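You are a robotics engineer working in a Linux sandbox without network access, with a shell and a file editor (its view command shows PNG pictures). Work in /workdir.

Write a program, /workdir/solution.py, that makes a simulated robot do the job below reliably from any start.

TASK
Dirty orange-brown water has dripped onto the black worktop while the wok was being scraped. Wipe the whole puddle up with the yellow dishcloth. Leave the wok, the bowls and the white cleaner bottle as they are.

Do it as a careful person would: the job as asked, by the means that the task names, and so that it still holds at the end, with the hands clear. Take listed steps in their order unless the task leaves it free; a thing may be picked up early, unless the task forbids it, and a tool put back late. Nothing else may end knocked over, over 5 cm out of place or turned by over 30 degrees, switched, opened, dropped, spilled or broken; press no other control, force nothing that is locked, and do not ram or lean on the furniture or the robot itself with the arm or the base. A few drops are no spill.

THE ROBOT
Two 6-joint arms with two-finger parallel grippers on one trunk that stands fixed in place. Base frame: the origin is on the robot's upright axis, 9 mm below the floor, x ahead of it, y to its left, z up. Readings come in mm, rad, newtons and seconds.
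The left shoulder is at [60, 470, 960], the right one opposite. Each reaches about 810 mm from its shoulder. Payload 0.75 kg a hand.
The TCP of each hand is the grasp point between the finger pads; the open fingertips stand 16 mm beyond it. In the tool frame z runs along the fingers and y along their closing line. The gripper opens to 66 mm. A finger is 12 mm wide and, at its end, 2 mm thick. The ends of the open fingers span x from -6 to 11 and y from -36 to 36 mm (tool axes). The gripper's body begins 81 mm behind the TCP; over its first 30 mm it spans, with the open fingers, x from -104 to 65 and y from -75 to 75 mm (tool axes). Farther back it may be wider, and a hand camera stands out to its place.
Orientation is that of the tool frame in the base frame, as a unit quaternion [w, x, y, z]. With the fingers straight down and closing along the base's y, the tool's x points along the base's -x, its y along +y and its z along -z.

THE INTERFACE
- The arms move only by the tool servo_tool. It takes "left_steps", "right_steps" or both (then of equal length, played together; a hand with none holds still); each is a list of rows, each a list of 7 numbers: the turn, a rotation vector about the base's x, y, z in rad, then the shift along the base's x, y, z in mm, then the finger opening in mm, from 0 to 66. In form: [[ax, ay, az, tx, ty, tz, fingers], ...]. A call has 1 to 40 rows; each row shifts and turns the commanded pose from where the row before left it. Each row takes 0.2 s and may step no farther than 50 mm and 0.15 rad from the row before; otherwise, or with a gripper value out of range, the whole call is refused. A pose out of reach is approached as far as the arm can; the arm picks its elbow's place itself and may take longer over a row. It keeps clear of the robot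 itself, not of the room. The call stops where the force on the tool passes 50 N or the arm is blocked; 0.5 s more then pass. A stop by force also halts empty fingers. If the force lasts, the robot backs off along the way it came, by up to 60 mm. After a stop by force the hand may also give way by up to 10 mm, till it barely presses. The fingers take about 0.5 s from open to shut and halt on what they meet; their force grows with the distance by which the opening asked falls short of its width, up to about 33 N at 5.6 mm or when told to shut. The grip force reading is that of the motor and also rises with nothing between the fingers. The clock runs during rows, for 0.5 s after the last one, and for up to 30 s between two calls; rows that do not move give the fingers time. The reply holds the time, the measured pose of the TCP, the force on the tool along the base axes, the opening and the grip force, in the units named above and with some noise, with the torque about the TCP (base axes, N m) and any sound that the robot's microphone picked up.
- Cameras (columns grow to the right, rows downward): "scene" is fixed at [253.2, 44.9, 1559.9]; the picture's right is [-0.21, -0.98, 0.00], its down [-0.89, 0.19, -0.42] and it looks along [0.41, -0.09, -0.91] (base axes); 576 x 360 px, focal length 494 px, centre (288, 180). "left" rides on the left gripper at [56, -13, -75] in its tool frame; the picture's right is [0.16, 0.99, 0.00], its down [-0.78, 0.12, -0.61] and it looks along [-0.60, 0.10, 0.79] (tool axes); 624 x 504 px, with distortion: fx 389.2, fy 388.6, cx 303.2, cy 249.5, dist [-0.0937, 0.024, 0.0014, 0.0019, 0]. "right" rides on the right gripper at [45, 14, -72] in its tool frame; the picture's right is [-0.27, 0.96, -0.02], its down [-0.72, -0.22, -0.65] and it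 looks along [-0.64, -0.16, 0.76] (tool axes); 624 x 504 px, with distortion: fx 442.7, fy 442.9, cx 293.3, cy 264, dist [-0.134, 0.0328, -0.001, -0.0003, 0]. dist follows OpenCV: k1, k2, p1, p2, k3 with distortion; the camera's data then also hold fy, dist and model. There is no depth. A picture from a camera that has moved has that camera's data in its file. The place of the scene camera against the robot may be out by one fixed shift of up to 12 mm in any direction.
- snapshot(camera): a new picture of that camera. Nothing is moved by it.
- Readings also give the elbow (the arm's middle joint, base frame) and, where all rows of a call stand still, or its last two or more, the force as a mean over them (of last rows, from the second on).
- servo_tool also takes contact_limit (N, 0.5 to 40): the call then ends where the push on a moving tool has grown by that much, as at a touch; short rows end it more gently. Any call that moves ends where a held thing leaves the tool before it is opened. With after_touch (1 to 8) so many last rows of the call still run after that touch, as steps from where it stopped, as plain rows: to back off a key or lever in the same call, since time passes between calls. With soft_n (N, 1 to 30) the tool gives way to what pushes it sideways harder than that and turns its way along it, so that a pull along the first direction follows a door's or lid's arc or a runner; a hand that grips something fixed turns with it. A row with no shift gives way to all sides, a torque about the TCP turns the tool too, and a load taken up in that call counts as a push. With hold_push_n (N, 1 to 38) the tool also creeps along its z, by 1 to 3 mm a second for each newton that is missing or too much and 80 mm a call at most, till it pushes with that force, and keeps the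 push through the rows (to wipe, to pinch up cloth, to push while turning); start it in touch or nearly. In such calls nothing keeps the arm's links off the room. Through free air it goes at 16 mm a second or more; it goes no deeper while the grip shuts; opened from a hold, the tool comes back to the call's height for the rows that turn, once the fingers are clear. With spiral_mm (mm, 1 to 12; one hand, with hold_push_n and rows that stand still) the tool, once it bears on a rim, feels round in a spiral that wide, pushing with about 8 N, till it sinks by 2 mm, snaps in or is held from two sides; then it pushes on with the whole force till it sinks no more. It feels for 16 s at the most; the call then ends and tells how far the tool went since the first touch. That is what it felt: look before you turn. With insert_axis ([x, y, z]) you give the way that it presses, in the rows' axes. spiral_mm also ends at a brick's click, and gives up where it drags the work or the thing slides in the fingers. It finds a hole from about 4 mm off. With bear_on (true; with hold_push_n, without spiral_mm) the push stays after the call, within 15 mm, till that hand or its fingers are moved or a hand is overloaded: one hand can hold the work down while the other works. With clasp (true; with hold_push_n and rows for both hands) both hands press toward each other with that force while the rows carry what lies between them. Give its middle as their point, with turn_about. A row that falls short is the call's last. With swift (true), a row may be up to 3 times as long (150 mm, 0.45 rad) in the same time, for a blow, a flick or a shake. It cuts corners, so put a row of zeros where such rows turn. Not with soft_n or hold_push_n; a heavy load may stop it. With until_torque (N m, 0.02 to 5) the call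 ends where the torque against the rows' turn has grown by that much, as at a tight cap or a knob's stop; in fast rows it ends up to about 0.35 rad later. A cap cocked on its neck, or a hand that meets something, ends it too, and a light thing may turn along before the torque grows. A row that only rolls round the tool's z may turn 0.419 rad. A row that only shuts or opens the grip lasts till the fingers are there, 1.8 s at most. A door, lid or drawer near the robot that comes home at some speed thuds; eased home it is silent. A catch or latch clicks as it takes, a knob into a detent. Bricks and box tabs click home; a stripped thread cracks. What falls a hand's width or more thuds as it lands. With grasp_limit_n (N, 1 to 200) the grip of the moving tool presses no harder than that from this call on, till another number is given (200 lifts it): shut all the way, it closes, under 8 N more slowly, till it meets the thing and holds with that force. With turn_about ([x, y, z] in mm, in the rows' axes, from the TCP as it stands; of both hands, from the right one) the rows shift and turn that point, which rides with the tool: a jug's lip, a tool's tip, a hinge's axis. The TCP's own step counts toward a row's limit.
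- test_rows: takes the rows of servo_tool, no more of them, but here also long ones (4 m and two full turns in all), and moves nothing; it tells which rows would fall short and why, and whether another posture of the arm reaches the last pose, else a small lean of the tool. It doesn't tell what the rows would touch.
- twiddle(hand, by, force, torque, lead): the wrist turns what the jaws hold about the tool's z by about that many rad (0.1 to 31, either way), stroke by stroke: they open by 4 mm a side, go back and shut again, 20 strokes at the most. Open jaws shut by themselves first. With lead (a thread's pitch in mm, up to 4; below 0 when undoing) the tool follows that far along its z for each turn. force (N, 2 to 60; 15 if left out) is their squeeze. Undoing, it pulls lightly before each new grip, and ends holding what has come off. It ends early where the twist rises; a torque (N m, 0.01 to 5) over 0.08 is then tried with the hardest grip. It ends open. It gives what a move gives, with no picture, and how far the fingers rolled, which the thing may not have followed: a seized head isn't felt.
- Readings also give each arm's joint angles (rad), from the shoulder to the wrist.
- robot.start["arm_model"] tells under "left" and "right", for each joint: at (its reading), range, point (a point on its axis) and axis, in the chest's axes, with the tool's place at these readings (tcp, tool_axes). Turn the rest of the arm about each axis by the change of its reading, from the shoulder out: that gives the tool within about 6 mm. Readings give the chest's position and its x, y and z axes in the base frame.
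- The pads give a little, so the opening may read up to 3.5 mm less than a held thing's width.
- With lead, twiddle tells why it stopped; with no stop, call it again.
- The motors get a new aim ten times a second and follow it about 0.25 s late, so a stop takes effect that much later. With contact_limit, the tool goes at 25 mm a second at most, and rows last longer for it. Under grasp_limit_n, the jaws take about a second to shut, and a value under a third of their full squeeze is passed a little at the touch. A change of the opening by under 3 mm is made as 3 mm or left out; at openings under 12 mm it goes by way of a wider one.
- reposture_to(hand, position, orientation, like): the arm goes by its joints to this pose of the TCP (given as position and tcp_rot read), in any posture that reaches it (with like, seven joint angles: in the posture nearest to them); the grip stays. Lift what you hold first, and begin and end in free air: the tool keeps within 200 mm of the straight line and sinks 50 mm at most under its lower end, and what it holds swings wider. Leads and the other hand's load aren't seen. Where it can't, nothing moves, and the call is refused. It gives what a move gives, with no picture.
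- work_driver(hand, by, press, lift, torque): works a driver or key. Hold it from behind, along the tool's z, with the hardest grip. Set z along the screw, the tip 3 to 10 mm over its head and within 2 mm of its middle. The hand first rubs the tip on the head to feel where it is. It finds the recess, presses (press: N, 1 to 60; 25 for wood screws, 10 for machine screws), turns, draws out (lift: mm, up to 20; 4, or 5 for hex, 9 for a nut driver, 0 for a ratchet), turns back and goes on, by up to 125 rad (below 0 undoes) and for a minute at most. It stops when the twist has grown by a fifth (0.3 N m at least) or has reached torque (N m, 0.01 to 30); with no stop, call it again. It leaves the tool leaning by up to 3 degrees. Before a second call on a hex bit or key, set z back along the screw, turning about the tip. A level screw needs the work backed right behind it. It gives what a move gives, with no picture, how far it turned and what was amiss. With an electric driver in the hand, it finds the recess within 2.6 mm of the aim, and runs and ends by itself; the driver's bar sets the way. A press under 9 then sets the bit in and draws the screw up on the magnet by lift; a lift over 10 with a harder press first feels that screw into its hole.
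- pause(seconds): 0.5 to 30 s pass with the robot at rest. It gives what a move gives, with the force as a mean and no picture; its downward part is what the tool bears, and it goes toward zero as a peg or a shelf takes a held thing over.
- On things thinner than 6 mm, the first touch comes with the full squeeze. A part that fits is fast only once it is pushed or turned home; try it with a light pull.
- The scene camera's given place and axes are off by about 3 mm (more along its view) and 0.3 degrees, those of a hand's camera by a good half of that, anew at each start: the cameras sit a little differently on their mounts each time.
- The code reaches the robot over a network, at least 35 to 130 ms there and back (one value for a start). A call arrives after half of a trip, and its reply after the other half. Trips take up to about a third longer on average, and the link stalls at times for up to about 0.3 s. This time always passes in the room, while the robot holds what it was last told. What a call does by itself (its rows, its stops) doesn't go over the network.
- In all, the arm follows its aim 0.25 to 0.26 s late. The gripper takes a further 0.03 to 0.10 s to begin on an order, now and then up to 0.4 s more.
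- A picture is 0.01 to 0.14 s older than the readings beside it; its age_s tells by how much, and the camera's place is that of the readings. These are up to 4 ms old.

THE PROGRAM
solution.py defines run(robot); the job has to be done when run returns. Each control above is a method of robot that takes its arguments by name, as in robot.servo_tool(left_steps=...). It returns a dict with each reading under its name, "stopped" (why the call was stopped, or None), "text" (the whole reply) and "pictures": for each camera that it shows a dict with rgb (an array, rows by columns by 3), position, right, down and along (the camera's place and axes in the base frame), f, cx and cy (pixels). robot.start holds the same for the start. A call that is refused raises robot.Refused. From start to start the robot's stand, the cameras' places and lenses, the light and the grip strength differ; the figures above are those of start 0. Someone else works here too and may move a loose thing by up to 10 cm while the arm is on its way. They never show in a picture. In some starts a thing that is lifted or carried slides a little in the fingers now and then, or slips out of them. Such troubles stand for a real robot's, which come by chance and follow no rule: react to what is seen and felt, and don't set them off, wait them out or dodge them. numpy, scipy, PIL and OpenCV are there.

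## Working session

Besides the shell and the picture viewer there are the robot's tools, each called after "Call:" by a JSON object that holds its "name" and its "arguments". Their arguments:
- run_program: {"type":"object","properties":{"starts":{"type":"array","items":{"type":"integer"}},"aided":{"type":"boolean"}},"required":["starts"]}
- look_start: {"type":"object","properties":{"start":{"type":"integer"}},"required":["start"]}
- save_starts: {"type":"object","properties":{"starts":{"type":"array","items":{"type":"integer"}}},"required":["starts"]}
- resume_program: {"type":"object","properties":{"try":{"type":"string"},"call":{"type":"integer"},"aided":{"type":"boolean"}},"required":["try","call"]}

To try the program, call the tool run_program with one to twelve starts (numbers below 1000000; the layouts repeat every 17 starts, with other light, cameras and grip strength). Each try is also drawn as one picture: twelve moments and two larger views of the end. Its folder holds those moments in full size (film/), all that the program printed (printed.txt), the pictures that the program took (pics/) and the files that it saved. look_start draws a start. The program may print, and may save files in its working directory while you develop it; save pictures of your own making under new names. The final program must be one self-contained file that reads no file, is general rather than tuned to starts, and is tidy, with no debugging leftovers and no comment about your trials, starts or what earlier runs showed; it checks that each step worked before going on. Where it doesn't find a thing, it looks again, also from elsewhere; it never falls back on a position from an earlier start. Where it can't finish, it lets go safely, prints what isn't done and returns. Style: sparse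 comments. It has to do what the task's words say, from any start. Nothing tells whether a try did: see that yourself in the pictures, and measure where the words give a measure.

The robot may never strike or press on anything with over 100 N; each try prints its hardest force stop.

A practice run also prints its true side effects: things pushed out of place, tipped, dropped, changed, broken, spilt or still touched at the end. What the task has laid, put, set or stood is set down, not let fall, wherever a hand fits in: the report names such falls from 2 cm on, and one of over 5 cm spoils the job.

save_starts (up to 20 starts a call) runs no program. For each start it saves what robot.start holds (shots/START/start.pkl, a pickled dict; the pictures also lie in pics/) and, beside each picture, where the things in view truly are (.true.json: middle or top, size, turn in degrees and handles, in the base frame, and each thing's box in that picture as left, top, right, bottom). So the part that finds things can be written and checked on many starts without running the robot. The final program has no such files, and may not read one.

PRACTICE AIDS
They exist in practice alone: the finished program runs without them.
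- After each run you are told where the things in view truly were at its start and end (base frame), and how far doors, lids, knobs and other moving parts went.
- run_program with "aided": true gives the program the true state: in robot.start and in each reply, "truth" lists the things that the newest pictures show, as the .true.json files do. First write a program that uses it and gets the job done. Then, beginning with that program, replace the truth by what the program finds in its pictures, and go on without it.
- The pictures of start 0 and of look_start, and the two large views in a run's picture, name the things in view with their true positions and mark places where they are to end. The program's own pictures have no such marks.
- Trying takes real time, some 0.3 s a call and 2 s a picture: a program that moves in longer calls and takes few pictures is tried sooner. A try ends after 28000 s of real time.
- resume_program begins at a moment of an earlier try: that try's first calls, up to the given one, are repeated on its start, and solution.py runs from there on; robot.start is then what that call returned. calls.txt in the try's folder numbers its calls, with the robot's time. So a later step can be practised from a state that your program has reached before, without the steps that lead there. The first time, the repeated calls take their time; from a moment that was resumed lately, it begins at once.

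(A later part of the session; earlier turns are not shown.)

View /workdir/dev/sheet.png

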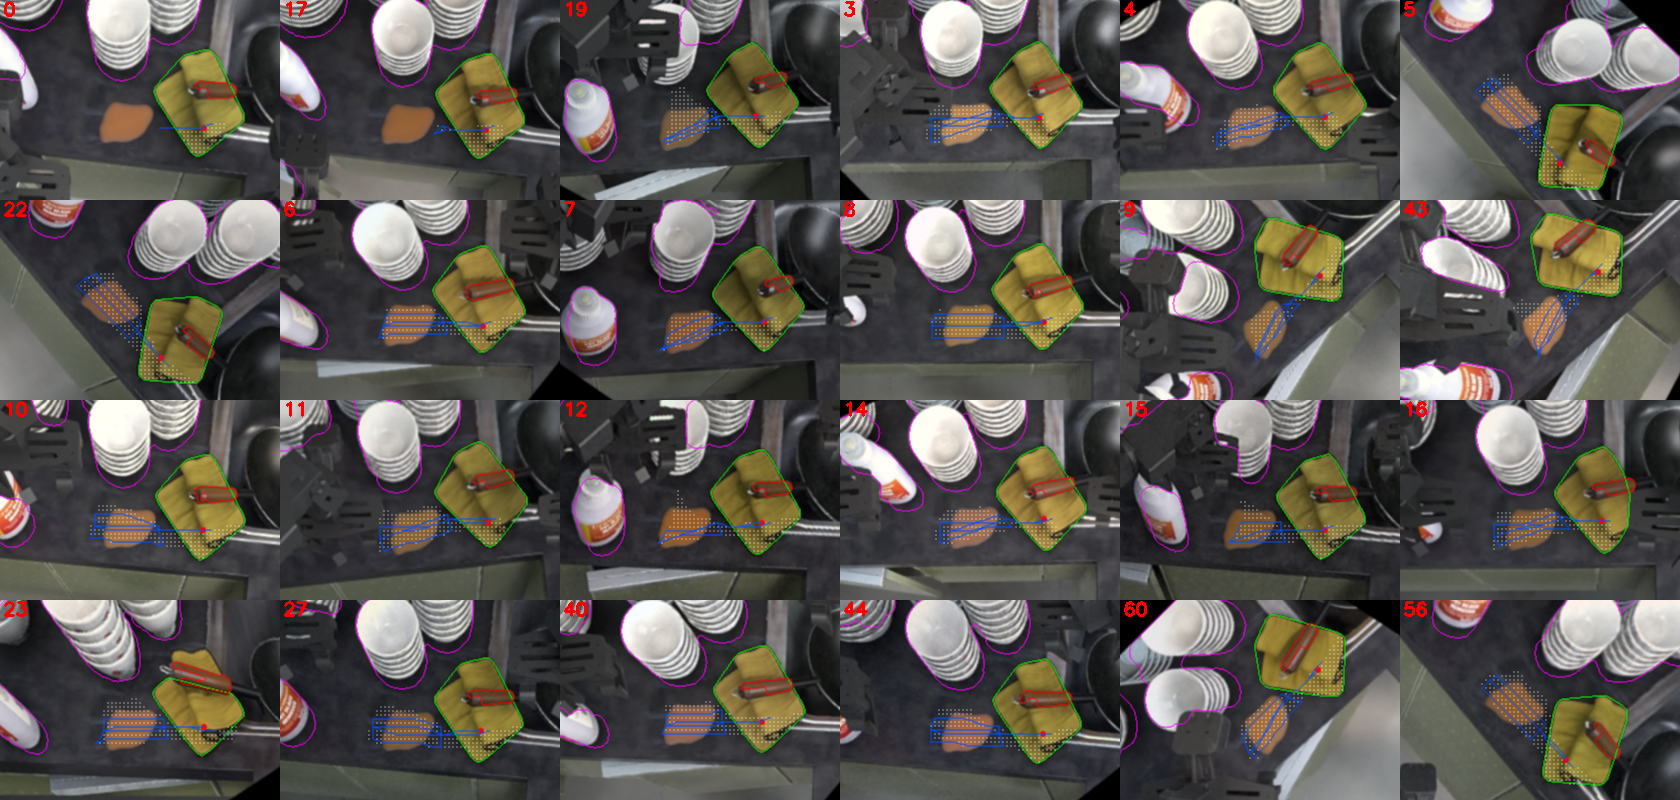

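```bash
cd /workdir && cp solution.py dev/solution_v1.py && wc -l solution.py && sed -n 1,330p solution.py
```

```text
776 solution.py
"""Wipes the puddle off the worktop with the yellow dishcloth and puts the cloth back."""
from itertools import product

import cv2
import numpy as np
from scipy import ndimage, sparse
from scipy.sparse.csgraph import dijkstra
from scipy.spatial import cKDTree
from scipy.spatial.transform import Rotation

WORKTOP_GUESS = 755.0  # for aiming only: the height to work at is felt at each grasp
CELL, SIZE = 2.0, 520  # top view: mm a cell, cells a side
TALLEST = 205.0
TRUNK_FRONT, TRUNK_TOP = 180.0, 840.0
TIP = 16.0
TRAVEL, PARK, HOVER = 260.0, 300.0, 80.0
OPEN = 60.0
PRESS = 4.0
PRESS_SAG = 18.0  # how far the command lies below the fingertips after pressing
UP = np.array([0.0, 0.0, 1.0])


class GiveUp(Exception):
    """The job can't be finished."""


class Retry(Exception):
    """A step failed: let go, look again and go on from what is seen."""


def norm(v):
    return np.linalg.norm(v, axis=-1)


def unit(v):
    return v / np.maximum(norm(v), 1e-9)[..., None]


def bearing(v):
    return np.arctan2(v[1], v[0])


def toward(angle):
    return np.array([np.cos(angle), np.sin(angle)])


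def facing(heading, tilt):
    """Fingers down, leaning so that they point toward the heading, their tips level."""
    return Rotation.from_euler("ZY", [heading, np.pi - tilt])


def at(xy, z):
    return np.concatenate([xy[..., :2], np.full(xy.shape[:-1] + (1,), z)], -1)


def distance_to(mask):
    return CELL * cv2.distanceTransform((~mask).astype(np.uint8), cv2.DIST_L2, 5).clip(0, 2 * SIZE)


def grown(mask, mm):
    return distance_to(mask) <= mm


def opened(mask, mm):
    return grown(~grown(~mask, mm), mm)


def closed(mask, mm):
    return ~opened(~mask, mm)


def area(mask):
    return mask.sum() * CELL ** 2


def blobs(mask, least_area):
    labels, _ = ndimage.label(mask)
    sizes = np.bincount(labels.ravel()) * CELL ** 2
    return [labels == k for k in range(1, len(sizes)) if sizes[k] >= least_area]


def joined_to(mask, seed):
    labels, _ = ndimage.label(mask)
    return mask & np.isin(labels, np.unique(labels[seed]))


def hull(mask):
    filled = np.zeros(mask.shape, np.uint8)
    cv2.fillConvexPoly(filled, cv2.convexHull(cv2.findNonZero(mask.astype(np.uint8))), 1)
    return filled > 0


def project(camera, points):
    rays = points - camera["position"]
    depth = np.maximum(rays @ camera["along"], 1.0)
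    x = np.clip(rays @ camera["right"] / depth, -1.3, 1.3)
    y = np.clip(rays @ camera["down"] / depth, -1.3, 1.3)
    k1, k2 = camera.get("dist", (0.0, 0.0))[:2]
    r2 = np.minimum(x * x + y * y, 1.7)
    bend = 1 + k1 * r2 + k2 * r2 * r2
    u = camera["cx"] + camera["f"] * x * bend
    v = camera["cy"] + camera.get("fy", camera["f"]) * y * bend
    rows, columns = camera["rgb"].shape[:2]
    return u, v, (depth > 1) & (u > 2) & (u < columns - 3) & (v > 2) & (v < rows - 3)


def placed(camera, turn, position):
    axes = {key: turn.apply(np.array(camera[key], float)) for key in ("right", "down", "along")}
    return {**camera, **axes, "position": position}


def blocked(eye, points, centres, radii):
    """Which of the points lie behind one of the spheres, seen from the eye."""
    offsets = centres - eye
    along = unit(points - eye) @ offsets.T
    return ((along > 0) & (norm(offsets) ** 2 - along ** 2 < radii ** 2)).any(-1)


def white_balance(rgb):
    high, low = rgb.max(2), rgb.min(2)
    neutral = (low > 0.7 * high) & (high > 130) & (high < 250)
    white = rgb[neutral].mean(0) if neutral.sum() > 100 else np.ones(3)
    return (white.mean() / white).astype(np.float32)


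class View:
    """A picture laid out on the worktop's plane and sorted by colour."""

    def __init__(self, grid, picture, balance, spheres=None):
        self.eye = np.array(picture["position"], float)
        u, v, self.seen = project(picture, grid)
        rgb = cv2.remap(picture["rgb"].astype(np.float32), u.astype(np.float32),
                        v.astype(np.float32), cv2.INTER_LINEAR)
        self.rgb = cv2.GaussianBlur(rgb, (0, 0), 0.7) * balance
        if spheres is not None:
            self.seen &= ~blocked(self.eye, grid[2::4, 2::4], *spheres).repeat(4, 0).repeat(4, 1)
        self.hue, saturation, self.value = cv2.split(cv2.cvtColor(self.rgb, cv2.COLOR_RGB2HSV))
        self.warmth = self.rgb[..., 0] - self.rgb[..., 2]
        self.coloured = (saturation > 0.36) & (self.value > 45) & (self.hue < 63)
        self.white = (saturation < 0.25) & (self.value > 160)

    def yellow(self, cloth_hue):
        return self.coloured & (self.hue > cloth_hue - 7)


class Worktop:
    """What has been found on the worktop, as masks over a grid on its plane."""

    def __init__(self, scene):
        self.z = WORKTOP_GUESS
        eye, along = np.array(scene["position"], float), np.array(scene["along"], float)
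        self.focus = (eye + along * (self.z - eye[2]) / along[2])[:2]
        self.focus[0] = max(self.focus[0], TRUNK_FRONT + 200)
        self.corner = self.focus - CELL * SIZE / 2
        self.xy = self.corner + CELL * np.moveaxis(np.indices((SIZE, SIZE)), 0, -1)
        self.grid = at(self.xy, self.z)
        self.nothing = np.zeros((SIZE, SIZE), bool)
        self.cloth = self.puddle = self.wet = self.wood = self.things = self.nothing
        self.room = distance_to(self.nothing)
        self.cloth_hue = 47.0
        self.handle = None

    def cell(self, xy):
        index = np.clip(np.round((xy[..., :2] - self.corner) / CELL).astype(int), 0, SIZE - 1)
        return index[..., 0], index[..., 1]

    def centre(self, mask):
        return self.xy[mask].mean(0)

    def around(self, xy, mm):
        mask = self.nothing.copy()
        mask[self.cell(xy)] = True
        return grown(mask, mm)

    def likeliest(self, masks):
        return min(masks, default=self.nothing,
                   key=lambda m: norm(self.centre(m) - self.focus) + norm(self.centre(m)) - 2 * np.sqrt(area(m)))

    def find_cloth(self, view):
        yellow = view.yellow(self.cloth_hue)
        found = [hull(b) for b in blobs(closed(opened(yellow, 4), 18), 2000)
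                 if np.median(view.value[b]) > 70]
        core = self.likeliest([b for b in found if area(b) < 40000 and yellow[b].mean() > 0.4])
        if not core.any():
            return False
        stained = view.coloured & grown(core, 50) & ~grown(self.wet | self.wood, 6)
        self.cloth = hull(joined_to(opened(stained, 6) | core, core)) if self.puddle.any() else core
        return True

    def find_puddle(self, view):
        self.cloth_hue = np.median(view.hue[self.cloth & view.coloured])
        orange = view.coloured & ~view.yellow(self.cloth_hue) & ~self.cloth
        found = []
        for blob in blobs(opened(orange, 6), 1000):
            rim = grown(blob, 14) & ~grown(blob | self.cloth, 6)
            shade = view.value[~grown(~blob, 5)]
            if (rim.any() and np.mean(view.value[rim] < 0.75 * np.median(shade)) > 0.8
                    and shade.std() < 0.13 * shade.mean() and distance_to(~blob).max() > 20):
                found.append(blob)
        self.puddle = self.wet = self.likeliest(found)
        return self.puddle.any()

    def inland(self, xy):
        """How far the points lie behind the puddle's nearest end, seen from the robot."""
        away = unit(self.centre(self.puddle))
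        return xy @ away - (self.xy[self.puddle] @ away).min()

    def find_handle(self, view):
        """The wok's wooden handle, which rises from the sink toward the puddle."""
        brown = view.coloured & (view.hue < self.cloth_hue - 11) & ~grown(self.puddle, 6)
        near = grown(self.cloth, 110)
        found = [b for b in blobs(opened(closed(brown, 4), 6), 700)
                 if area(b) < 7000 and near[b].mean() > 0.5 and view.white[grown(b, 10) & ~b].mean() < 0.2]
        if not found:
            return False
        self.wood = min(found, key=lambda b: norm(self.centre(b) - self.centre(self.cloth)))
        middle = self.centre(self.wood)
        axis = np.linalg.svd(self.xy[self.wood] - middle, full_matrices=False)[2][0]
        axis *= np.sign(axis @ (self.centre(self.puddle) - middle))
        span = (self.xy[self.wood] - middle) @ axis
        ends = at(middle + np.outer([span.min(), span.max() + 5], axis), self.z)
        self.handle = ends + (view.eye - ends) * np.array([[35.0], [90.0]]) / (view.eye[2] - self.z)
        return True

    def outlines(self, view):
        flat = grown(self.cloth | self.puddle | self.wood, 8)
        black = np.median(view.value[grown(self.puddle, 30) & ~flat])
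        light = (view.value > max(1.9 * black, 125)) | (view.coloured & ~view.yellow(self.cloth_hue))
        found = [b for b in blobs(opened(closed(light & ~flat, 6), 26), 0) if self.inland(self.centre(b)) > -80]
        return np.any([self.nothing] + found, axis=0)

    def find_things(self, view):
        """The bowls and the bottle. A rim overhangs its foot, so each outline is drawn out toward the eye."""
        self.things = self.outlines(view)
        behind = self.xy + 24 * unit(self.xy - view.eye[:2])
        self.room = distance_to(self.things | self.things[self.cell(behind)])

    def find_water(self, view):
        """Renews the wet mask wherever the view shows the bare worktop."""
        near = grown(self.puddle, 70) & (self.inland(self.xy) > -25)
        cloth = joined_to(closed(view.coloured, 4), opened(view.yellow(self.cloth_hue), 4) | ~view.seen)
        bare = near & view.seen & ~grown(cloth, 8) & ~grown(self.wood, 30) & ~grown(self.things, 14)
        dry = bare & ~view.coloured
        if area(dry) < 1000:
            return
        warmer = view.warmth - np.percentile(view.warmth[dry], 40)
        lighter = view.rgb[..., 0] - np.median(view.rgb[..., 0][dry])
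        drops = blobs(bare & (warmer > 7) & (warmer + 0.5 * lighter > 23) & (view.hue < 63), 12)
        self.wet = np.any([self.wet & ~bare] + drops, axis=0)

    def clearance(self, centres, radii):
        x, z = centres[..., 0], centres[..., 2]
        gap = np.hypot(self.room[self.cell(centres)], np.maximum(z - self.z - TALLEST, 0))
        gap = np.minimum(gap, 15 + np.hypot(np.maximum(x - TRUNK_FRONT, 0), np.maximum(z - TRUNK_TOP, 0)))
        if self.handle is not None:
            root, span = self.handle[0], self.handle[1] - self.handle[0]
            share = np.clip((centres - root) @ span / (span @ span), -0.6, 1)
            gap = np.minimum(gap, norm(centres - root - share[..., None] * span) - 13)
        return (gap - radii).min(-1)


class Hand:
    """One arm: its readings, its commanded pose and its shape. Places are those of the fingertips."""

    def __init__(self, name, start):
        self.name = name
        self.read(start)
        self.aim, self.aim_turn, self.opening = self.tcp, self.turn, 66.0
        model = start["arm_model"][name]
        shoulder, elbow, wrist = np.array(model["point"])[[1, 3, 5]]
        self.shoulder = shoulder + start["chest position"]
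        self.upper, self.fore = norm(elbow - shoulder), norm(wrist - elbow)
        self.length = norm(model["tcp"] - wrist) + TIP
        camera, back = start["pictures"][name], self.turn.inv()
        self.camera = placed(camera, back, back.apply(camera["position"] - self.tcp))

    def read(self, reply):
        w, x, y, z = reply[self.name + "_tcp_rot"]
        self.turn = Rotation.from_quat([x, y, z, w])
        self.tcp = np.array(reply[self.name + "_position"], float)
        self.tip = self.tcp + TIP * self.turn.apply(UP)
        self.width = reply[self.name + "_gripper_width"]

    def rows(self, tips, turn, step):
        rows = []
        for tcp in np.atleast_2d(tips) - TIP * turn.apply(UP):
            shift, twist = tcp - self.aim, (turn * self.aim_turn.inv()).as_rotvec()
            count = int(max(norm(shift) / step, norm(twist) / 0.12)) + 1
            rows += [(np.r_[twist, shift] / count).tolist() + [self.opening]] * count
            self.aim, self.aim_turn = tcp, turn
        return rows

    def still(self, count):
        return [[0.0] * 6 + [self.opening]] * count

    def joints(self, tips, turn):
        wrist = tips - self.length * turn.apply(UP)
        ahead, span = unit(wrist - self.shoulder), norm(wrist - self.shoulder)[..., None]
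        out = np.minimum((self.upper ** 2 - self.fore ** 2 + span ** 2) / (2 * span), self.upper)
        rise = np.sqrt(self.upper ** 2 - out ** 2) * unit(UP - ahead * ahead[..., 2:])
        return self.shoulder + out * ahead + rise, wrist

    def reaches(self, tips, turn):
        """Within reach, with the wrist neither straight nor rolled over."""
        elbow, wrist = self.joints(tips, turn)
        forearm, pointing = unit(wrist - elbow), turn.apply(UP)
        bend = np.arccos(np.clip(forearm @ pointing, -1, 1))
        under = unit(forearm * forearm[..., 2:] - UP) @ pointing
        return ((norm(wrist - self.shoulder) < 0.965 * (self.upper + self.fore))
                & (norm((wrist - self.shoulder)[..., :2]) > 170)
                & (bend > 0.28) & (bend < 2.0) & (under > -0.4 * np.sin(bend)))

    @staticmethod
    def fingers(opening):
        one = np.array([[2, 1, 10, 9], [0, 6, -10, 16], [14, 10, -30, 15], [-14, 10, -30, 15],
                        [22, 15, -52, 18], [-22, 15, -52, 18]]) + [0, opening / 2, 0, 0]
        return np.vstack([one, one * [1, -1, 1, 1]])

    def spheres(self, tips, turn, opening, whole_arm=False):
        plate = [[x, y, -85, 21] for x, y in product((-24, 24), (-58, -20, 20, 58))]
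        body = [[-62, 0, -112, 22], [-90, 0, -108, 28], [0, 0, -135, 42], [0, 0, -170, 42]]
        local = np.vstack([self.fingers(opening), plate, body, [*self.camera["position"], 17]])
        elbow, wrist = self.joints(tips, turn)
        links = [wrist + share * (elbow - wrist) for share in np.arange(0, 1.01 if whole_arm else 0.4, 0.125)]
        if whole_arm:
            links += [elbow + share * (self.shoulder - elbow) for share in np.arange(0.125, 1.01, 0.125)]
        centres = [tips[..., None, :] + turn.apply(local[:, :3] - TIP * UP), np.stack(links, -2)]
        return np.concatenate(centres, -2), np.r_[local[:, 3], np.full(len(links), 45.0)]

    def finger_spheres(self, tip, turn):
```

```bash
cd /workdir && sed -n 331,760p solution.py
```

```text
        local = self.fingers(self.opening)
        return tip + turn.apply(local[:, :3] - TIP * UP), local[:, 3]

    def camera_at(self, tip, turn):
        return placed(self.camera, turn, tip + turn.apply(self.camera["position"] - TIP * UP))


class Stance:
    """A hand held at one angle: where it can work on the worktop, and its best grasp on the cloth."""

    def __init__(self, top, hand, turn, spots, margin):
        self.top, self.hand, self.turn = top, hand, turn
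        self.pointing = turn.apply(UP)
        spots = spots[hand.reaches(at(spots, top.z + 10), turn)]
        room = top.clearance(*hand.spheres(at(spots, top.z + 10), turn, 8.0))
        self.spots, self.lack = spots[room > 8], np.maximum(margin - room[room > 8], 0)
        self.free = self.spots[self.lack == 0]
        self.cost, self.grasp, self.short = np.inf, None, np.inf

    def way_in(self, tip):
        hover = tip - HOVER * self.pointing
        return hover, at(hover - 40 * self.pointing, self.top.z + TRAVEL)

    def rate(self, depth, wet, homeward):
        top, hand = self.top, self.hand
        grasps = self.spots[depth[top.cell(self.spots)] > min(18, 0.6 * depth.max())]
        lens = self.turn.apply(hand.camera["position"] - TIP * UP)
        if not len(grasps) or not len(self.free) or lens[2] < 24:
            return
        tips = at(grasps, top.z + 10)
        hover, high = self.way_in(tips)
        way = np.stack([tips, (tips + hover) / 2, hover, (hover + high) / 2, high])
        room = top.clearance(*hand.spheres(way, self.turn, OPEN)).min(0)
        side = self.turn.apply([0, OPEN / 2, 0])[:2]
        footing = np.minimum(depth[top.cell(grasps + side)], depth[top.cell(grasps - side)])
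        free = cKDTree(self.free)
        cost = (2 * np.maximum(30 - room, 0) - np.minimum(footing, 22)
                - 0.7 * np.minimum(depth[top.cell(grasps)], 45)
                + 0.4 * free.query(grasps + homeward)[0] + 0.08 * norm(grasps - top.focus))
        cost[(room < 10) | ~hand.reaches(way, self.turn).all(0)] = np.inf
        gaps = free.query(wet)[0] if len(wet) else np.zeros(1)
        self.grasp, self.short = grasps[cost.argmin()], gaps.max()
        self.cost = cost.min() + 1.5 * gaps.mean() + 0.3 * gaps.max() + 30 * norm(self.pointing[:2]) ** 2

    def nearest_free(self, xy):
        return self.free[norm(self.free - xy).argmin()]

    def route(self, start, goal, step):
        """Evenly spaced points from the start to the free spot nearest the goal, round whatever is between."""
        a, b = cKDTree(self.spots).query_pairs(26, output_type="ndarray").T
        effort = norm(self.spots[a] - self.spots[b]) * (1 + 0.15 * (self.lack[a] + self.lack[b]))
        graph = sparse.csr_matrix((effort, (a, b)), shape=(len(self.spots),) * 2)
        first = norm(self.spots - start).argmin()
        before = dijkstra(graph, directed=False, indices=first, return_predecessors=True)[1]
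        chain = [norm(self.spots - self.nearest_free(goal)).argmin()]
        while chain[-1] != first:
            chain.append(before[chain[-1]])
            if chain[-1] < 0:
                raise Retry("there is no clear way across the worktop")
        path = np.vstack([start, self.spots[chain[-2::-1] or chain]])
        run_up = np.r_[0, np.cumsum(norm(np.diff(path, axis=0)))]
        marks = np.linspace(0, run_up[-1], int(run_up[-1] / step) + 2)[1:]
        return np.column_stack([np.interp(marks, run_up, column) for column in path.T])


class Job:
    def __init__(self, robot):
        self.robot = robot
        pictures = robot.start["pictures"]
        self.hands = [Hand(name, robot.start) for name in ("left", "right")]
        self.balance = {name: white_balance(picture["rgb"]) for name, picture in pictures.items()}
        self.top = Worktop(pictures["scene"])
        self.view = self.lookout = self.home = self.stance = None
        self.level = self.top.z + 10

    # Moving

    def play(self, rows, may_stop=False, **options):
        count = max(map(len, rows.values()))
        rows = {hand: steps + hand.still(count - len(steps)) for hand, steps in rows.items()}
        for first in range(0, count, 40):
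            part = {hand.name + "_steps": steps[first:first + 40] for hand, steps in rows.items()}
            try:
                reply = self.robot.servo_tool(**part, **options)
                stopped = reply["stopped"]
                for hand in self.hands:
                    hand.read(reply)
            except self.robot.Refused as refusal:
                stopped, may_stop = str(refusal), False
            if stopped:
                for hand in rows:
                    hand.aim = hand.tcp
                    hand.aim_turn = hand.aim_turn if may_stop else hand.turn
                if may_stop:
                    return
                raise Retry(stopped)

    def move(self, tips, step, **options):
        hand = self.stance.hand
        self.play({hand: hand.rows(tips, self.stance.turn, step)}, **options)

    def press(self, rows):
        self.play({self.stance.hand: rows}, hold_push_n=PRESS, insert_axis=[0, 0, -1])

    def travel(self, poses):
        """Takes hands to poses high over the worktop, rising first."""
        rows = {}
        for hand, (tip, turn) in poses.items():
            hand.opening = 66.0
            if norm(tip - hand.tip) < 25 and (turn * hand.turn.inv()).magnitude() < 0.1:
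                continue
            rows[hand] = []
            if hand.tip[2] < self.top.z + TALLEST + 25:
                rows[hand] = hand.rows(at(hand.tip, self.top.z + PARK), hand.aim_turn, 35) + hand.still(1)
            rows[hand] += hand.rows(tip, turn, 40)
        if rows:
            self.play(rows)

    # Looking

    def picture(self, camera):
        return self.robot.snapshot(camera=camera)["pictures"][camera]

    def sight_lines(self):
        """Points round the work, each with how much it matters to see it."""
        top = self.top
        known = top.cloth | top.puddle
        gap = distance_to(known if top.puddle.any() else known | top.around(top.focus, 170))[::10, ::10]
        return top.grid[::10, ::10][gap < 200], np.exp(-gap[gap < 200] / 50)

    def parking(self, hand):
        points, weights = self.sight_lines()
        eye, turn = self.robot.start["pictures"]["scene"]["position"], facing(0, 0)

        def cost(tip):
            centres, radii = hand.spheres(tip, turn, 66.0, whole_arm=True)
            return (weights @ blocked(eye, points, centres, radii + 10) + 0.01 * norm(tip - hand.tip)
                    + 0.1 * max(420 - norm(tip[:2] - self.top.focus), 0))

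        outward = np.sign(hand.shoulder[1])
        return min((at(hand.shoulder[:2] + 240 * toward(outward * angle), self.top.z + PARK)
                    for angle in np.radians(np.arange(-60, 61, 15))), key=cost), turn

    def vantage(self, hand):
        points, weights = self.sight_lines()
        focus, best = self.top.focus, (-np.inf, None)
        options = product(np.radians([-45, -25, 0, 25, 45]), (90, 140, 200, 280, 400),
                          np.radians([-20, 0, 20]), np.radians([-10, 0, 15]))
        for side, back, swing, tilt in options:
            heading = bearing(focus) + side
            pose = at(focus - back * toward(heading), self.top.z + 350), facing(heading + swing, tilt)
            if hand.reaches(*pose) and pose[0][0] > TRUNK_FRONT:
                camera = hand.camera_at(*pose)
                shown = project(camera, points)[2] & ~blocked(camera["position"], points, *hand.finger_spheres(*pose))
                score = weights @ shown / weights.sum() - 0.0004 * back - 0.05 * abs(side)
                best = max(best, (score, pose), key=lambda pair: pair[0])
        return best[1]

    def scene_view(self):
        shapes = [hand.spheres(hand.tip, hand.turn, hand.width, whole_arm=True) for hand in self.hands]
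        centres, radii = (np.concatenate(part) for part in zip(*shapes))
        return View(self.top.grid, self.picture("scene"), self.balance["scene"], (centres, radii + 20))

    def hand_view(self, hand, picture, fix):
        eye = picture["position"]
        centres, radii = hand.finger_spheres(hand.tip, hand.turn)
        return View(self.top.grid, placed(picture, fix, eye), self.balance[hand.name],
                    (eye + fix.apply(centres - eye), radii))

    def line_up(self, hand, picture, scene):
        """The turn of a hand's camera that lays the cloth and the water where the scene camera shows them."""
        top, fix, reach = self.top, Rotation.identity(), 35
        warm = (scene.warmth > 22) & (scene.hue < 63)
        shown = np.where(warm, 1.0, np.where(scene.white, 0.0, -1.0)) * scene.seen
        for swings in (np.arange(-9, 10, 3), np.arange(-2, 3)):
            view = self.hand_view(hand, picture, fix)
            if not (top.find_cloth(view) and (top.puddle.any() or top.find_puddle(view))):
                break
            marks = (view.coloured & grown(top.cloth | top.puddle, 40)).astype(np.float32)
            middle = top.centre(marks > 0)
            trials = []
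            for swing in swings:
                pivot = ((middle - top.corner) / CELL)[::-1].tolist()
                turned = cv2.warpAffine(marks, cv2.getRotationMatrix2D(pivot, float(swing), 1), (SIZE, SIZE))
                fit = cv2.matchTemplate(shown.astype(np.float32), turned[reach:-reach, reach:-reach], cv2.TM_CCORR)
                trials.append((fit.max(), swing, np.unravel_index(fit.argmax(), fit.shape)))
            score, swing, index = max(trials)
            if self.home is None:
                top.puddle = top.nothing
            if score < 0.2 * marks.sum():
                break
            ray = at(middle, top.z) - picture["position"]
            yaw = Rotation.from_euler("z", swing, degrees=True)
            lean = np.cross(unit(yaw.apply(ray)), unit(ray + at(CELL * (np.array(index) - reach), 0)))
            fix = Rotation.from_rotvec(lean) * yaw * fix
        return fix

    def look(self, lookout):
        """A view from the scene camera or, given a lookout, from that hand's camera."""
        poses = {hand: self.parking(hand) for hand in self.hands}
        if lookout is None or "fix" not in lookout:
            self.travel(poses)
            scene = self.scene_view()
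            if lookout is None:
                return scene
        hand = lookout["hand"]
        self.travel({other: pose for other, pose in poses.items() if other is not hand})
        self.travel({hand: lookout["pose"]})
        picture = self.picture(hand.name)
        if "fix" not in lookout:
            self.balance[hand.name] = white_balance(picture["rgb"])
            lookout["fix"] = self.line_up(hand, picture, scene)
        return self.hand_view(hand, picture, lookout["fix"])

    def lookouts(self):
        yield self.lookout
        yield None
        for hand in sorted(self.hands, key=lambda h: norm(h.shoulder[:2] - self.top.focus)) * 2:
            pose = self.vantage(hand)
            if pose is not None:
                yield {"hand": hand, "pose": pose}

    def discover(self, view):
        """Finds the work afresh, and tells whether the view shows all of it."""
        top = self.top
        top.puddle = top.wet = top.wood = top.nothing
        top.cloth_hue = 47.0
        if not top.find_cloth(view):
            return False
        has_puddle = top.find_puddle(view)
        top.focus = top.centre(top.cloth)
        if not has_puddle:
            return False
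        top.focus = 0.35 * top.focus + 0.65 * top.centre(top.puddle)
        has_handle = top.find_handle(view)
        top.find_things(view)
        from_front = (view.eye[:2] - top.focus) @ top.focus < 0
        return has_handle and from_front and view.seen[grown(top.cloth | top.puddle, 10)].mean() > 0.97

    def survey(self):
        top, usable = self.top, None
        for lookout in self.lookouts():
            view = self.look(lookout)
            if self.discover(view) if self.home is None else top.find_cloth(view):
                break
            if self.home is None and top.puddle.any():
                usable = lookout, view
        else:
            if usable is None:
                raise GiveUp("the cloth or the puddle is nowhere to be seen")
            lookout, view = usable
            self.discover(view)
        self.lookout, self.view = lookout, view
        if self.home is not None:
            top.find_things(view)
            top.find_water(view)

    def check_unmoved(self):
        top, hand = self.top, self.stance.hand
        near = View(top.grid, self.picture(hand.name), self.balance[hand.name])
        if near.coloured[top.around(self.stance.grasp, 18)].mean() < 0.45:
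            raise Retry("the cloth isn't under the fingers")
        if self.lookout is None:
            now = self.scene_view()
            seen = now.seen & self.view.seen & top.around(top.focus, 320)
            cloth = now.yellow(top.cloth_hue) ^ self.view.yellow(top.cloth_hue)
            cloth &= (now.coloured ^ self.view.coloured) & grown(top.cloth, 110)
            things = top.outlines(now) & ~grown(top.things, 12) & now.white & ~self.view.white
            if area(opened((cloth | things) & seen, 6)) > 500:
                raise Retry("something has been moved")

    # Planning

    def resting_place(self):
        """Where the cloth lies, or beside the puddle if it lies on it."""
        puddle = self.top.centre(self.top.puddle)
        offset = self.top.centre(self.top.cloth) - puddle
        return puddle + unit(offset) * max(norm(offset), 150)

    def choose_stance(self, margin):
        top = self.top
        home = self.resting_place() if self.home is None else self.home
        # A dragged cloth trails behind the fingers, so they go a little beyond its place.
        self.homeward = home + 20 * unit(home - top.centre(top.puddle)) - top.centre(top.cloth)
        zone = hull(grown(top.puddle | top.wet, 30) | top.cloth | top.around(home, 80))
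        zone = (zone & (top.inland(top.xy) > 10)) | top.cloth
        spots = top.xy[::4, ::4][zone[::4, ::4]]
        wet = top.xy[::3, ::3][grown(top.wet, 8)[::3, ::3]]
        depth = distance_to(~top.cloth)
        stances = []
        for hand, swing, tilt in product(self.hands, np.arange(-84, 85, 12), (14, 24, 32, 38, 43)):
            heading = bearing(top.focus - hand.shoulder[:2]) + np.radians(swing)
            stances.append(Stance(top, hand, facing(heading, np.radians(tilt)), spots, margin))
            stances[-1].rate(depth, wet, self.homeward)
        best = min(stances, key=lambda stance: stance.cost)
        if not np.isfinite(best.cost):
            raise GiveUp("no hand can get at the cloth")
        return best

    # Working

    def check_grip(self):
        if self.stance.hand.width < 1.2:
            raise Retry("the cloth isn't in the fingers")

    def bear_down(self):
        hand = self.stance.hand
        for _ in range(5):
            before = hand.tip[2]
            self.press(hand.still(4))
            hand.aim = at(hand.aim, hand.tcp[2] - PRESS_SAG)
            if hand.tip[2] < self.top.z - 25:
                break
            if before - hand.tip[2] < 1.5 and hand.tip[2] < self.level + 25:
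                return
        raise Retry("the fingers didn't come down on the worktop")

    def take_cloth(self):
        stance, hand = self.stance, self.stance.hand
        tip = at(stance.grasp, self.level)
        hover, high = stance.way_in(tip)
        self.travel({other: self.parking(other) for other in self.hands if other is not hand})
        hand.opening = OPEN
        self.play({hand: hand.rows(high, stance.turn, 40) + hand.still(1) + hand.rows(hover, stance.turn, 30)})
        if norm(hand.tip - hover) > 14:
            hand.aim = hand.aim + 0.7 * (hand.tip - hover)
            self.move(hover, 15)
        if norm(hand.tip - hover) > 25:
            raise Retry("the hand didn't get to the cloth")
        self.check_unmoved()
        self.move(tip - 45 * stance.pointing, 15)
        self.move(tip + 25 * stance.pointing, 5, contact_limit=8, may_stop=True)
        self.bear_down()
        self.level = hand.tip[2]
        if self.home is None:
            self.home = self.resting_place()
        hand.opening = 0.0
        self.press(hand.still(3))
        self.check_grip()

    def slide(self, goal):
        """Eases the pressure and draws the cloth along the worktop."""
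        hand = self.stance.hand
        start = (hand.aim + TIP * self.stance.pointing)[:2]
        path = at(self.stance.route(start, goal, 14), self.level + 18)
        self.move(np.vstack([at(start, self.level + 22), path, at(path[-1], self.level + 2)]), 20)
        self.check_grip()

    def strokes(self):
        """Ends of strokes over the water: its middle, then lane by lane from back to front, and the middle again."""
        top = self.top
        away = unit(top.centre(top.puddle))
        along = np.array([-away[1], away[0]])
        along *= np.sign(along @ (top.centre(top.puddle) - self.home))
        length, width = top.xy[top.wet] @ along, top.xy[top.wet] @ away
        middle, half = (width.min() + width.max()) / 2, max(np.ptp(width) / 2 - 14, 16)
        lanes = middle + np.linspace(half, -half, 2 * int(np.ceil(half / 35)))
        span = [length.min() - 22, length.max() + 22]
        return [[lane * away + end * along for end in (span[::-1] if count % 2 else span)]
                for count, lane in enumerate([middle, *lanes, middle])]

    def wipe(self):
        stance, hand, top = self.stance, self.stance.hand, self.top
        strokes = self.strokes()
        self.slide(strokes[0][0])
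        self.bear_down()
        self.level = hand.tip[2]
        swept = top.nothing
        for count, stroke in enumerate(strokes):
            rows, paths = [], []
            for end in stroke:
                start = hand.aim + TIP * stance.pointing
                paths.append(stance.route(start[:2], end, 8 if count else 6))
                rows += hand.rows(at(paths[-1], start[2]), stance.turn, 10)
            self.press(rows)
            self.check_grip()
            if hand.tip[2] < self.level - 14 or norm(hand.tip[:2] - paths[-1][-1]) > 40:
                raise Retry("the hand left its stroke")
            swept = swept | top.around(np.vstack(paths), 45)
        hand.aim = at(hand.aim, hand.tcp[2] - PRESS_SAG)
        top.wet = top.wet & ~swept

    def let_go(self):
        if self.stance is None:
            return
        stance, hand = self.stance, self.stance.hand
        rows = []
        if hand.opening == 0:
            hand.opening = 45.0
            rows = hand.still(2)
        hover, high = stance.way_in(hand.tip)
        if hover[2] < high[2]:
            rows += hand.rows(hover, stance.turn, 20) + hand.rows(high + 20 * UP, stance.turn, 35)
        if rows:
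            self.play({hand: rows}, may_stop=True)
        self.stance = None

    def use_cloth(self, margin):
        top = self.top
        self.stance = self.choose_stance(margin)
        self.take_cloth()
        rest = self.stance.grasp + self.homeward
        if not top.wet.any():
            self.slide(rest)
        elif self.stance.short > 70 and norm(top.centre(top.cloth) - top.centre(top.wet)) > 110:
            # This hand can't cover the water: bring the cloth to where the other can take it.
            self.slide(top.centre(top.wet))
        else:
            for _ in range(3):
                self.wipe()
                self.slide(rest)
                if self.lookout is None:
                    top.find_water(self.scene_view())
                if not top.wet.any():
                    break

    def cloth_is_back(self):
        top = self.top
        return norm(top.centre(top.cloth) - self.home) < 50 and top.cloth[top.puddle].mean() < 0.15

    def work(self):
        top, tidied = self.top, 0
        self.discover(View(top.grid, self.robot.start["pictures"]["scene"], self.balance["scene"]))
        for margin in (28, 28, 28, 22, 22, 16, 16, 16, 12, 12, None):
            try:
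                self.survey()
                if not top.wet.any() and (self.cloth_is_back() or tidied == 2):
                    return
                if margin is not None:
                    tidied += not top.wet.any()
```

```bash
cd /workdir && sed -n 760,780p solution.py; ls runs
```

```text
                    tidied += not top.wet.any()
                    self.use_cloth(margin)
            except Retry as trouble:
                print("Starting over:", trouble)
            self.let_go()
        raise GiveUp("no attempts are left")


def run(robot):
    job = Job(robot)
    try:
        job.work()
        print("The puddle is wiped up" + ("." if job.cloth_is_back() else ", but the cloth isn't back in its place."))
    except GiveUp as reason:
        job.let_go()
        wiped = job.home is not None and not job.top.wet.any()
        print("Not done:", "the cloth isn't put back;" if wiped else "the puddle isn't all wiped up;", reason)
002_start8
003_start8
004_start8
005_start8
006_start8
```

Call:
{"name": "run_program", "arguments": {"starts": [8,4]}}

```text
start 8: the program ran to its end; ended at 54 s after 22 calls; force stops 0; side effects: none; picture: runs/011_start8/film.png
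truly, at the start (base frame, mm): yellow dishcloth middle [456.0, -136.0, 759.0], its own corners [[353.0, -144.0, 752.0], [434.0, -228.0, 755.0], [564.0, -145.0, 755.0], [474.0, -43.0, 752.0]], 73% lying open; pot cleaner nozzle cap middle [438.0, 255.0, 928.0], turned -119.0 degrees; pot cleaner bottle middle [438.0, 255.0, 837.0], turned -119.0 degrees; rose-pattern rice bowl middle [526.0, 43.0, 845.0], turned 38.0 degrees; rose-pattern rice bowl middle [526.0, 43.0, 828.0], turned 158.0 degrees; rose-pattern rice bowl middle [526.0, 43.0, 811.0], turned -112.0 degrees; rose-pattern rice bowl middle [526.0, 43.0, 794.0], turned 158.0 degrees; rose-pattern rice bowl middle [526.0, 43.0, 777.0], turned 128.0 degrees; white soup bowl middle [612.0, 215.0, 849.0], turned 78.0 degrees; white soup bowl middle [612.0, 215.0, 832.0], turned -162.0 degrees; white soup bowl middle [612.0, 215.0, 815.0], turned -72.0 degrees; white soup bowl middle [612.0, 215.0, 798.0], turned -162.0 degrees; white soup bowl middle [612.0, 215.0, 781.0], turned 168.0 degrees; glass bowl middle [661.0, 66.0, 845.0], turned 60.0 degrees; plain rice bowl middle [616.0, -54.0, 872.0], turned 30.0 degrees; glass bowl middle [661.0, 66.0, 828.0], turned -180.0 degrees
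truly, at the end (base frame, mm): yellow dishcloth middle [432.0, -136.0, 759.0], its own corners [[342.0, -153.0, 752.0], [424.0, -218.0, 755.0], [519.0, -96.0, 752.0], [435.0, -57.0, 752.0]], 54% lying open; pot cleaner nozzle cap middle [438.0, 255.0, 928.0], turned -119.0 degrees; pot cleaner bottle middle [438.0, 255.0, 837.0], turned -119.0 degrees; tap spout middle [695.0, -507.0, 1021.0], turned to 0.0 degrees (shut 0.0, open 45.0); white soup bowl middle [612.0, 215.0, 849.0], turned 78.0 degrees; white soup bowl middle [612.0, 215.0, 832.0], turned -162.0 degrees; white soup bowl middle [612.0, 215.0, 815.0], turned -72.0 degrees
truly, parts that move: tap spout turns from 0 (shut) to 45 (open) degrees: 0 at the start, 0 to 0 on the way, 0 at the end
The puddle is wiped up.

start 4: the program ran to its end; ended at 147 s after 60 calls; force stops 0; side effects: none; picture: runs/011_start4/film.png
truly, at the start (base frame, mm): yellow dishcloth middle [518.0, 7.0, 768.0], its own corners [[414.0, -4.0, 761.0], [499.0, -85.0, 764.0], [626.0, 3.0, 764.0], [531.0, 101.0, 761.0]], 73% lying open; pot cleaner nozzle cap middle [491.0, 305.0, 937.0], turned -36.0 degrees; pot cleaner bottle middle [491.0, 305.0, 846.0], turned -36.0 degrees; rose-pattern rice bowl middle [589.0, 175.0, 854.0], turned 63.0 degrees; rose-pattern rice bowl middle [589.0, 175.0, 837.0], turned -177.0 degrees; rose-pattern rice bowl middle [589.0, 175.0, 820.0], turned -87.0 degrees; rose-pattern rice bowl middle [589.0, 175.0, 803.0], turned -177.0 degrees; rose-pattern rice bowl middle [589.0, 175.0, 786.0], turned 153.0 degrees; white soup bowl middle [683.0, 381.0, 858.0], turned 24.0 degrees; white soup bowl middle [683.0, 381.0, 841.0], turned 144.0 degrees; plain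 rice bowl middle [674.0, 96.0, 881.0], turned 33.0 degrees; white soup bowl middle [683.0, 381.0, 824.0], turned -126.0 degrees; plain rice bowl middle [674.0, 96.0, 862.0], turned -117.0 degrees; glass bowl middle [714.0, 218.0, 854.0], turned 63.0 degrees; plain rice bowl middle [674.0, 96.0, 844.0], turned 33.0 degrees; glass bowl middle [714.0, 218.0, 837.0], turned -177.0 degrees
truly, at the end (base frame, mm): yellow dishcloth middle [502.0, 7.0, 772.0], its own corners [[430.0, -2.0, 766.0], [492.0, 10.0, 761.0], [583.0, 63.0, 761.0], [470.0, 70.0, 761.0]], 47% lying open; pot cleaner nozzle cap middle [491.0, 305.0, 937.0], turned -36.0 degrees; pot cleaner bottle middle [491.0, 305.0, 846.0], turned -36.0 degrees
Starting over: the cloth isn't under the fingers
Starting over: the cloth isn't under the fingers
Starting over: the cloth isn't under the fingers
Starting over: the cloth isn't under the fingers
Starting over: the cloth isn't under the fingers
Starting over: the cloth isn't under the fingers
Starting over: the cloth isn't under the fingers
Starting over: the cloth isn't under the fingers
The puddle is wiped up.
```

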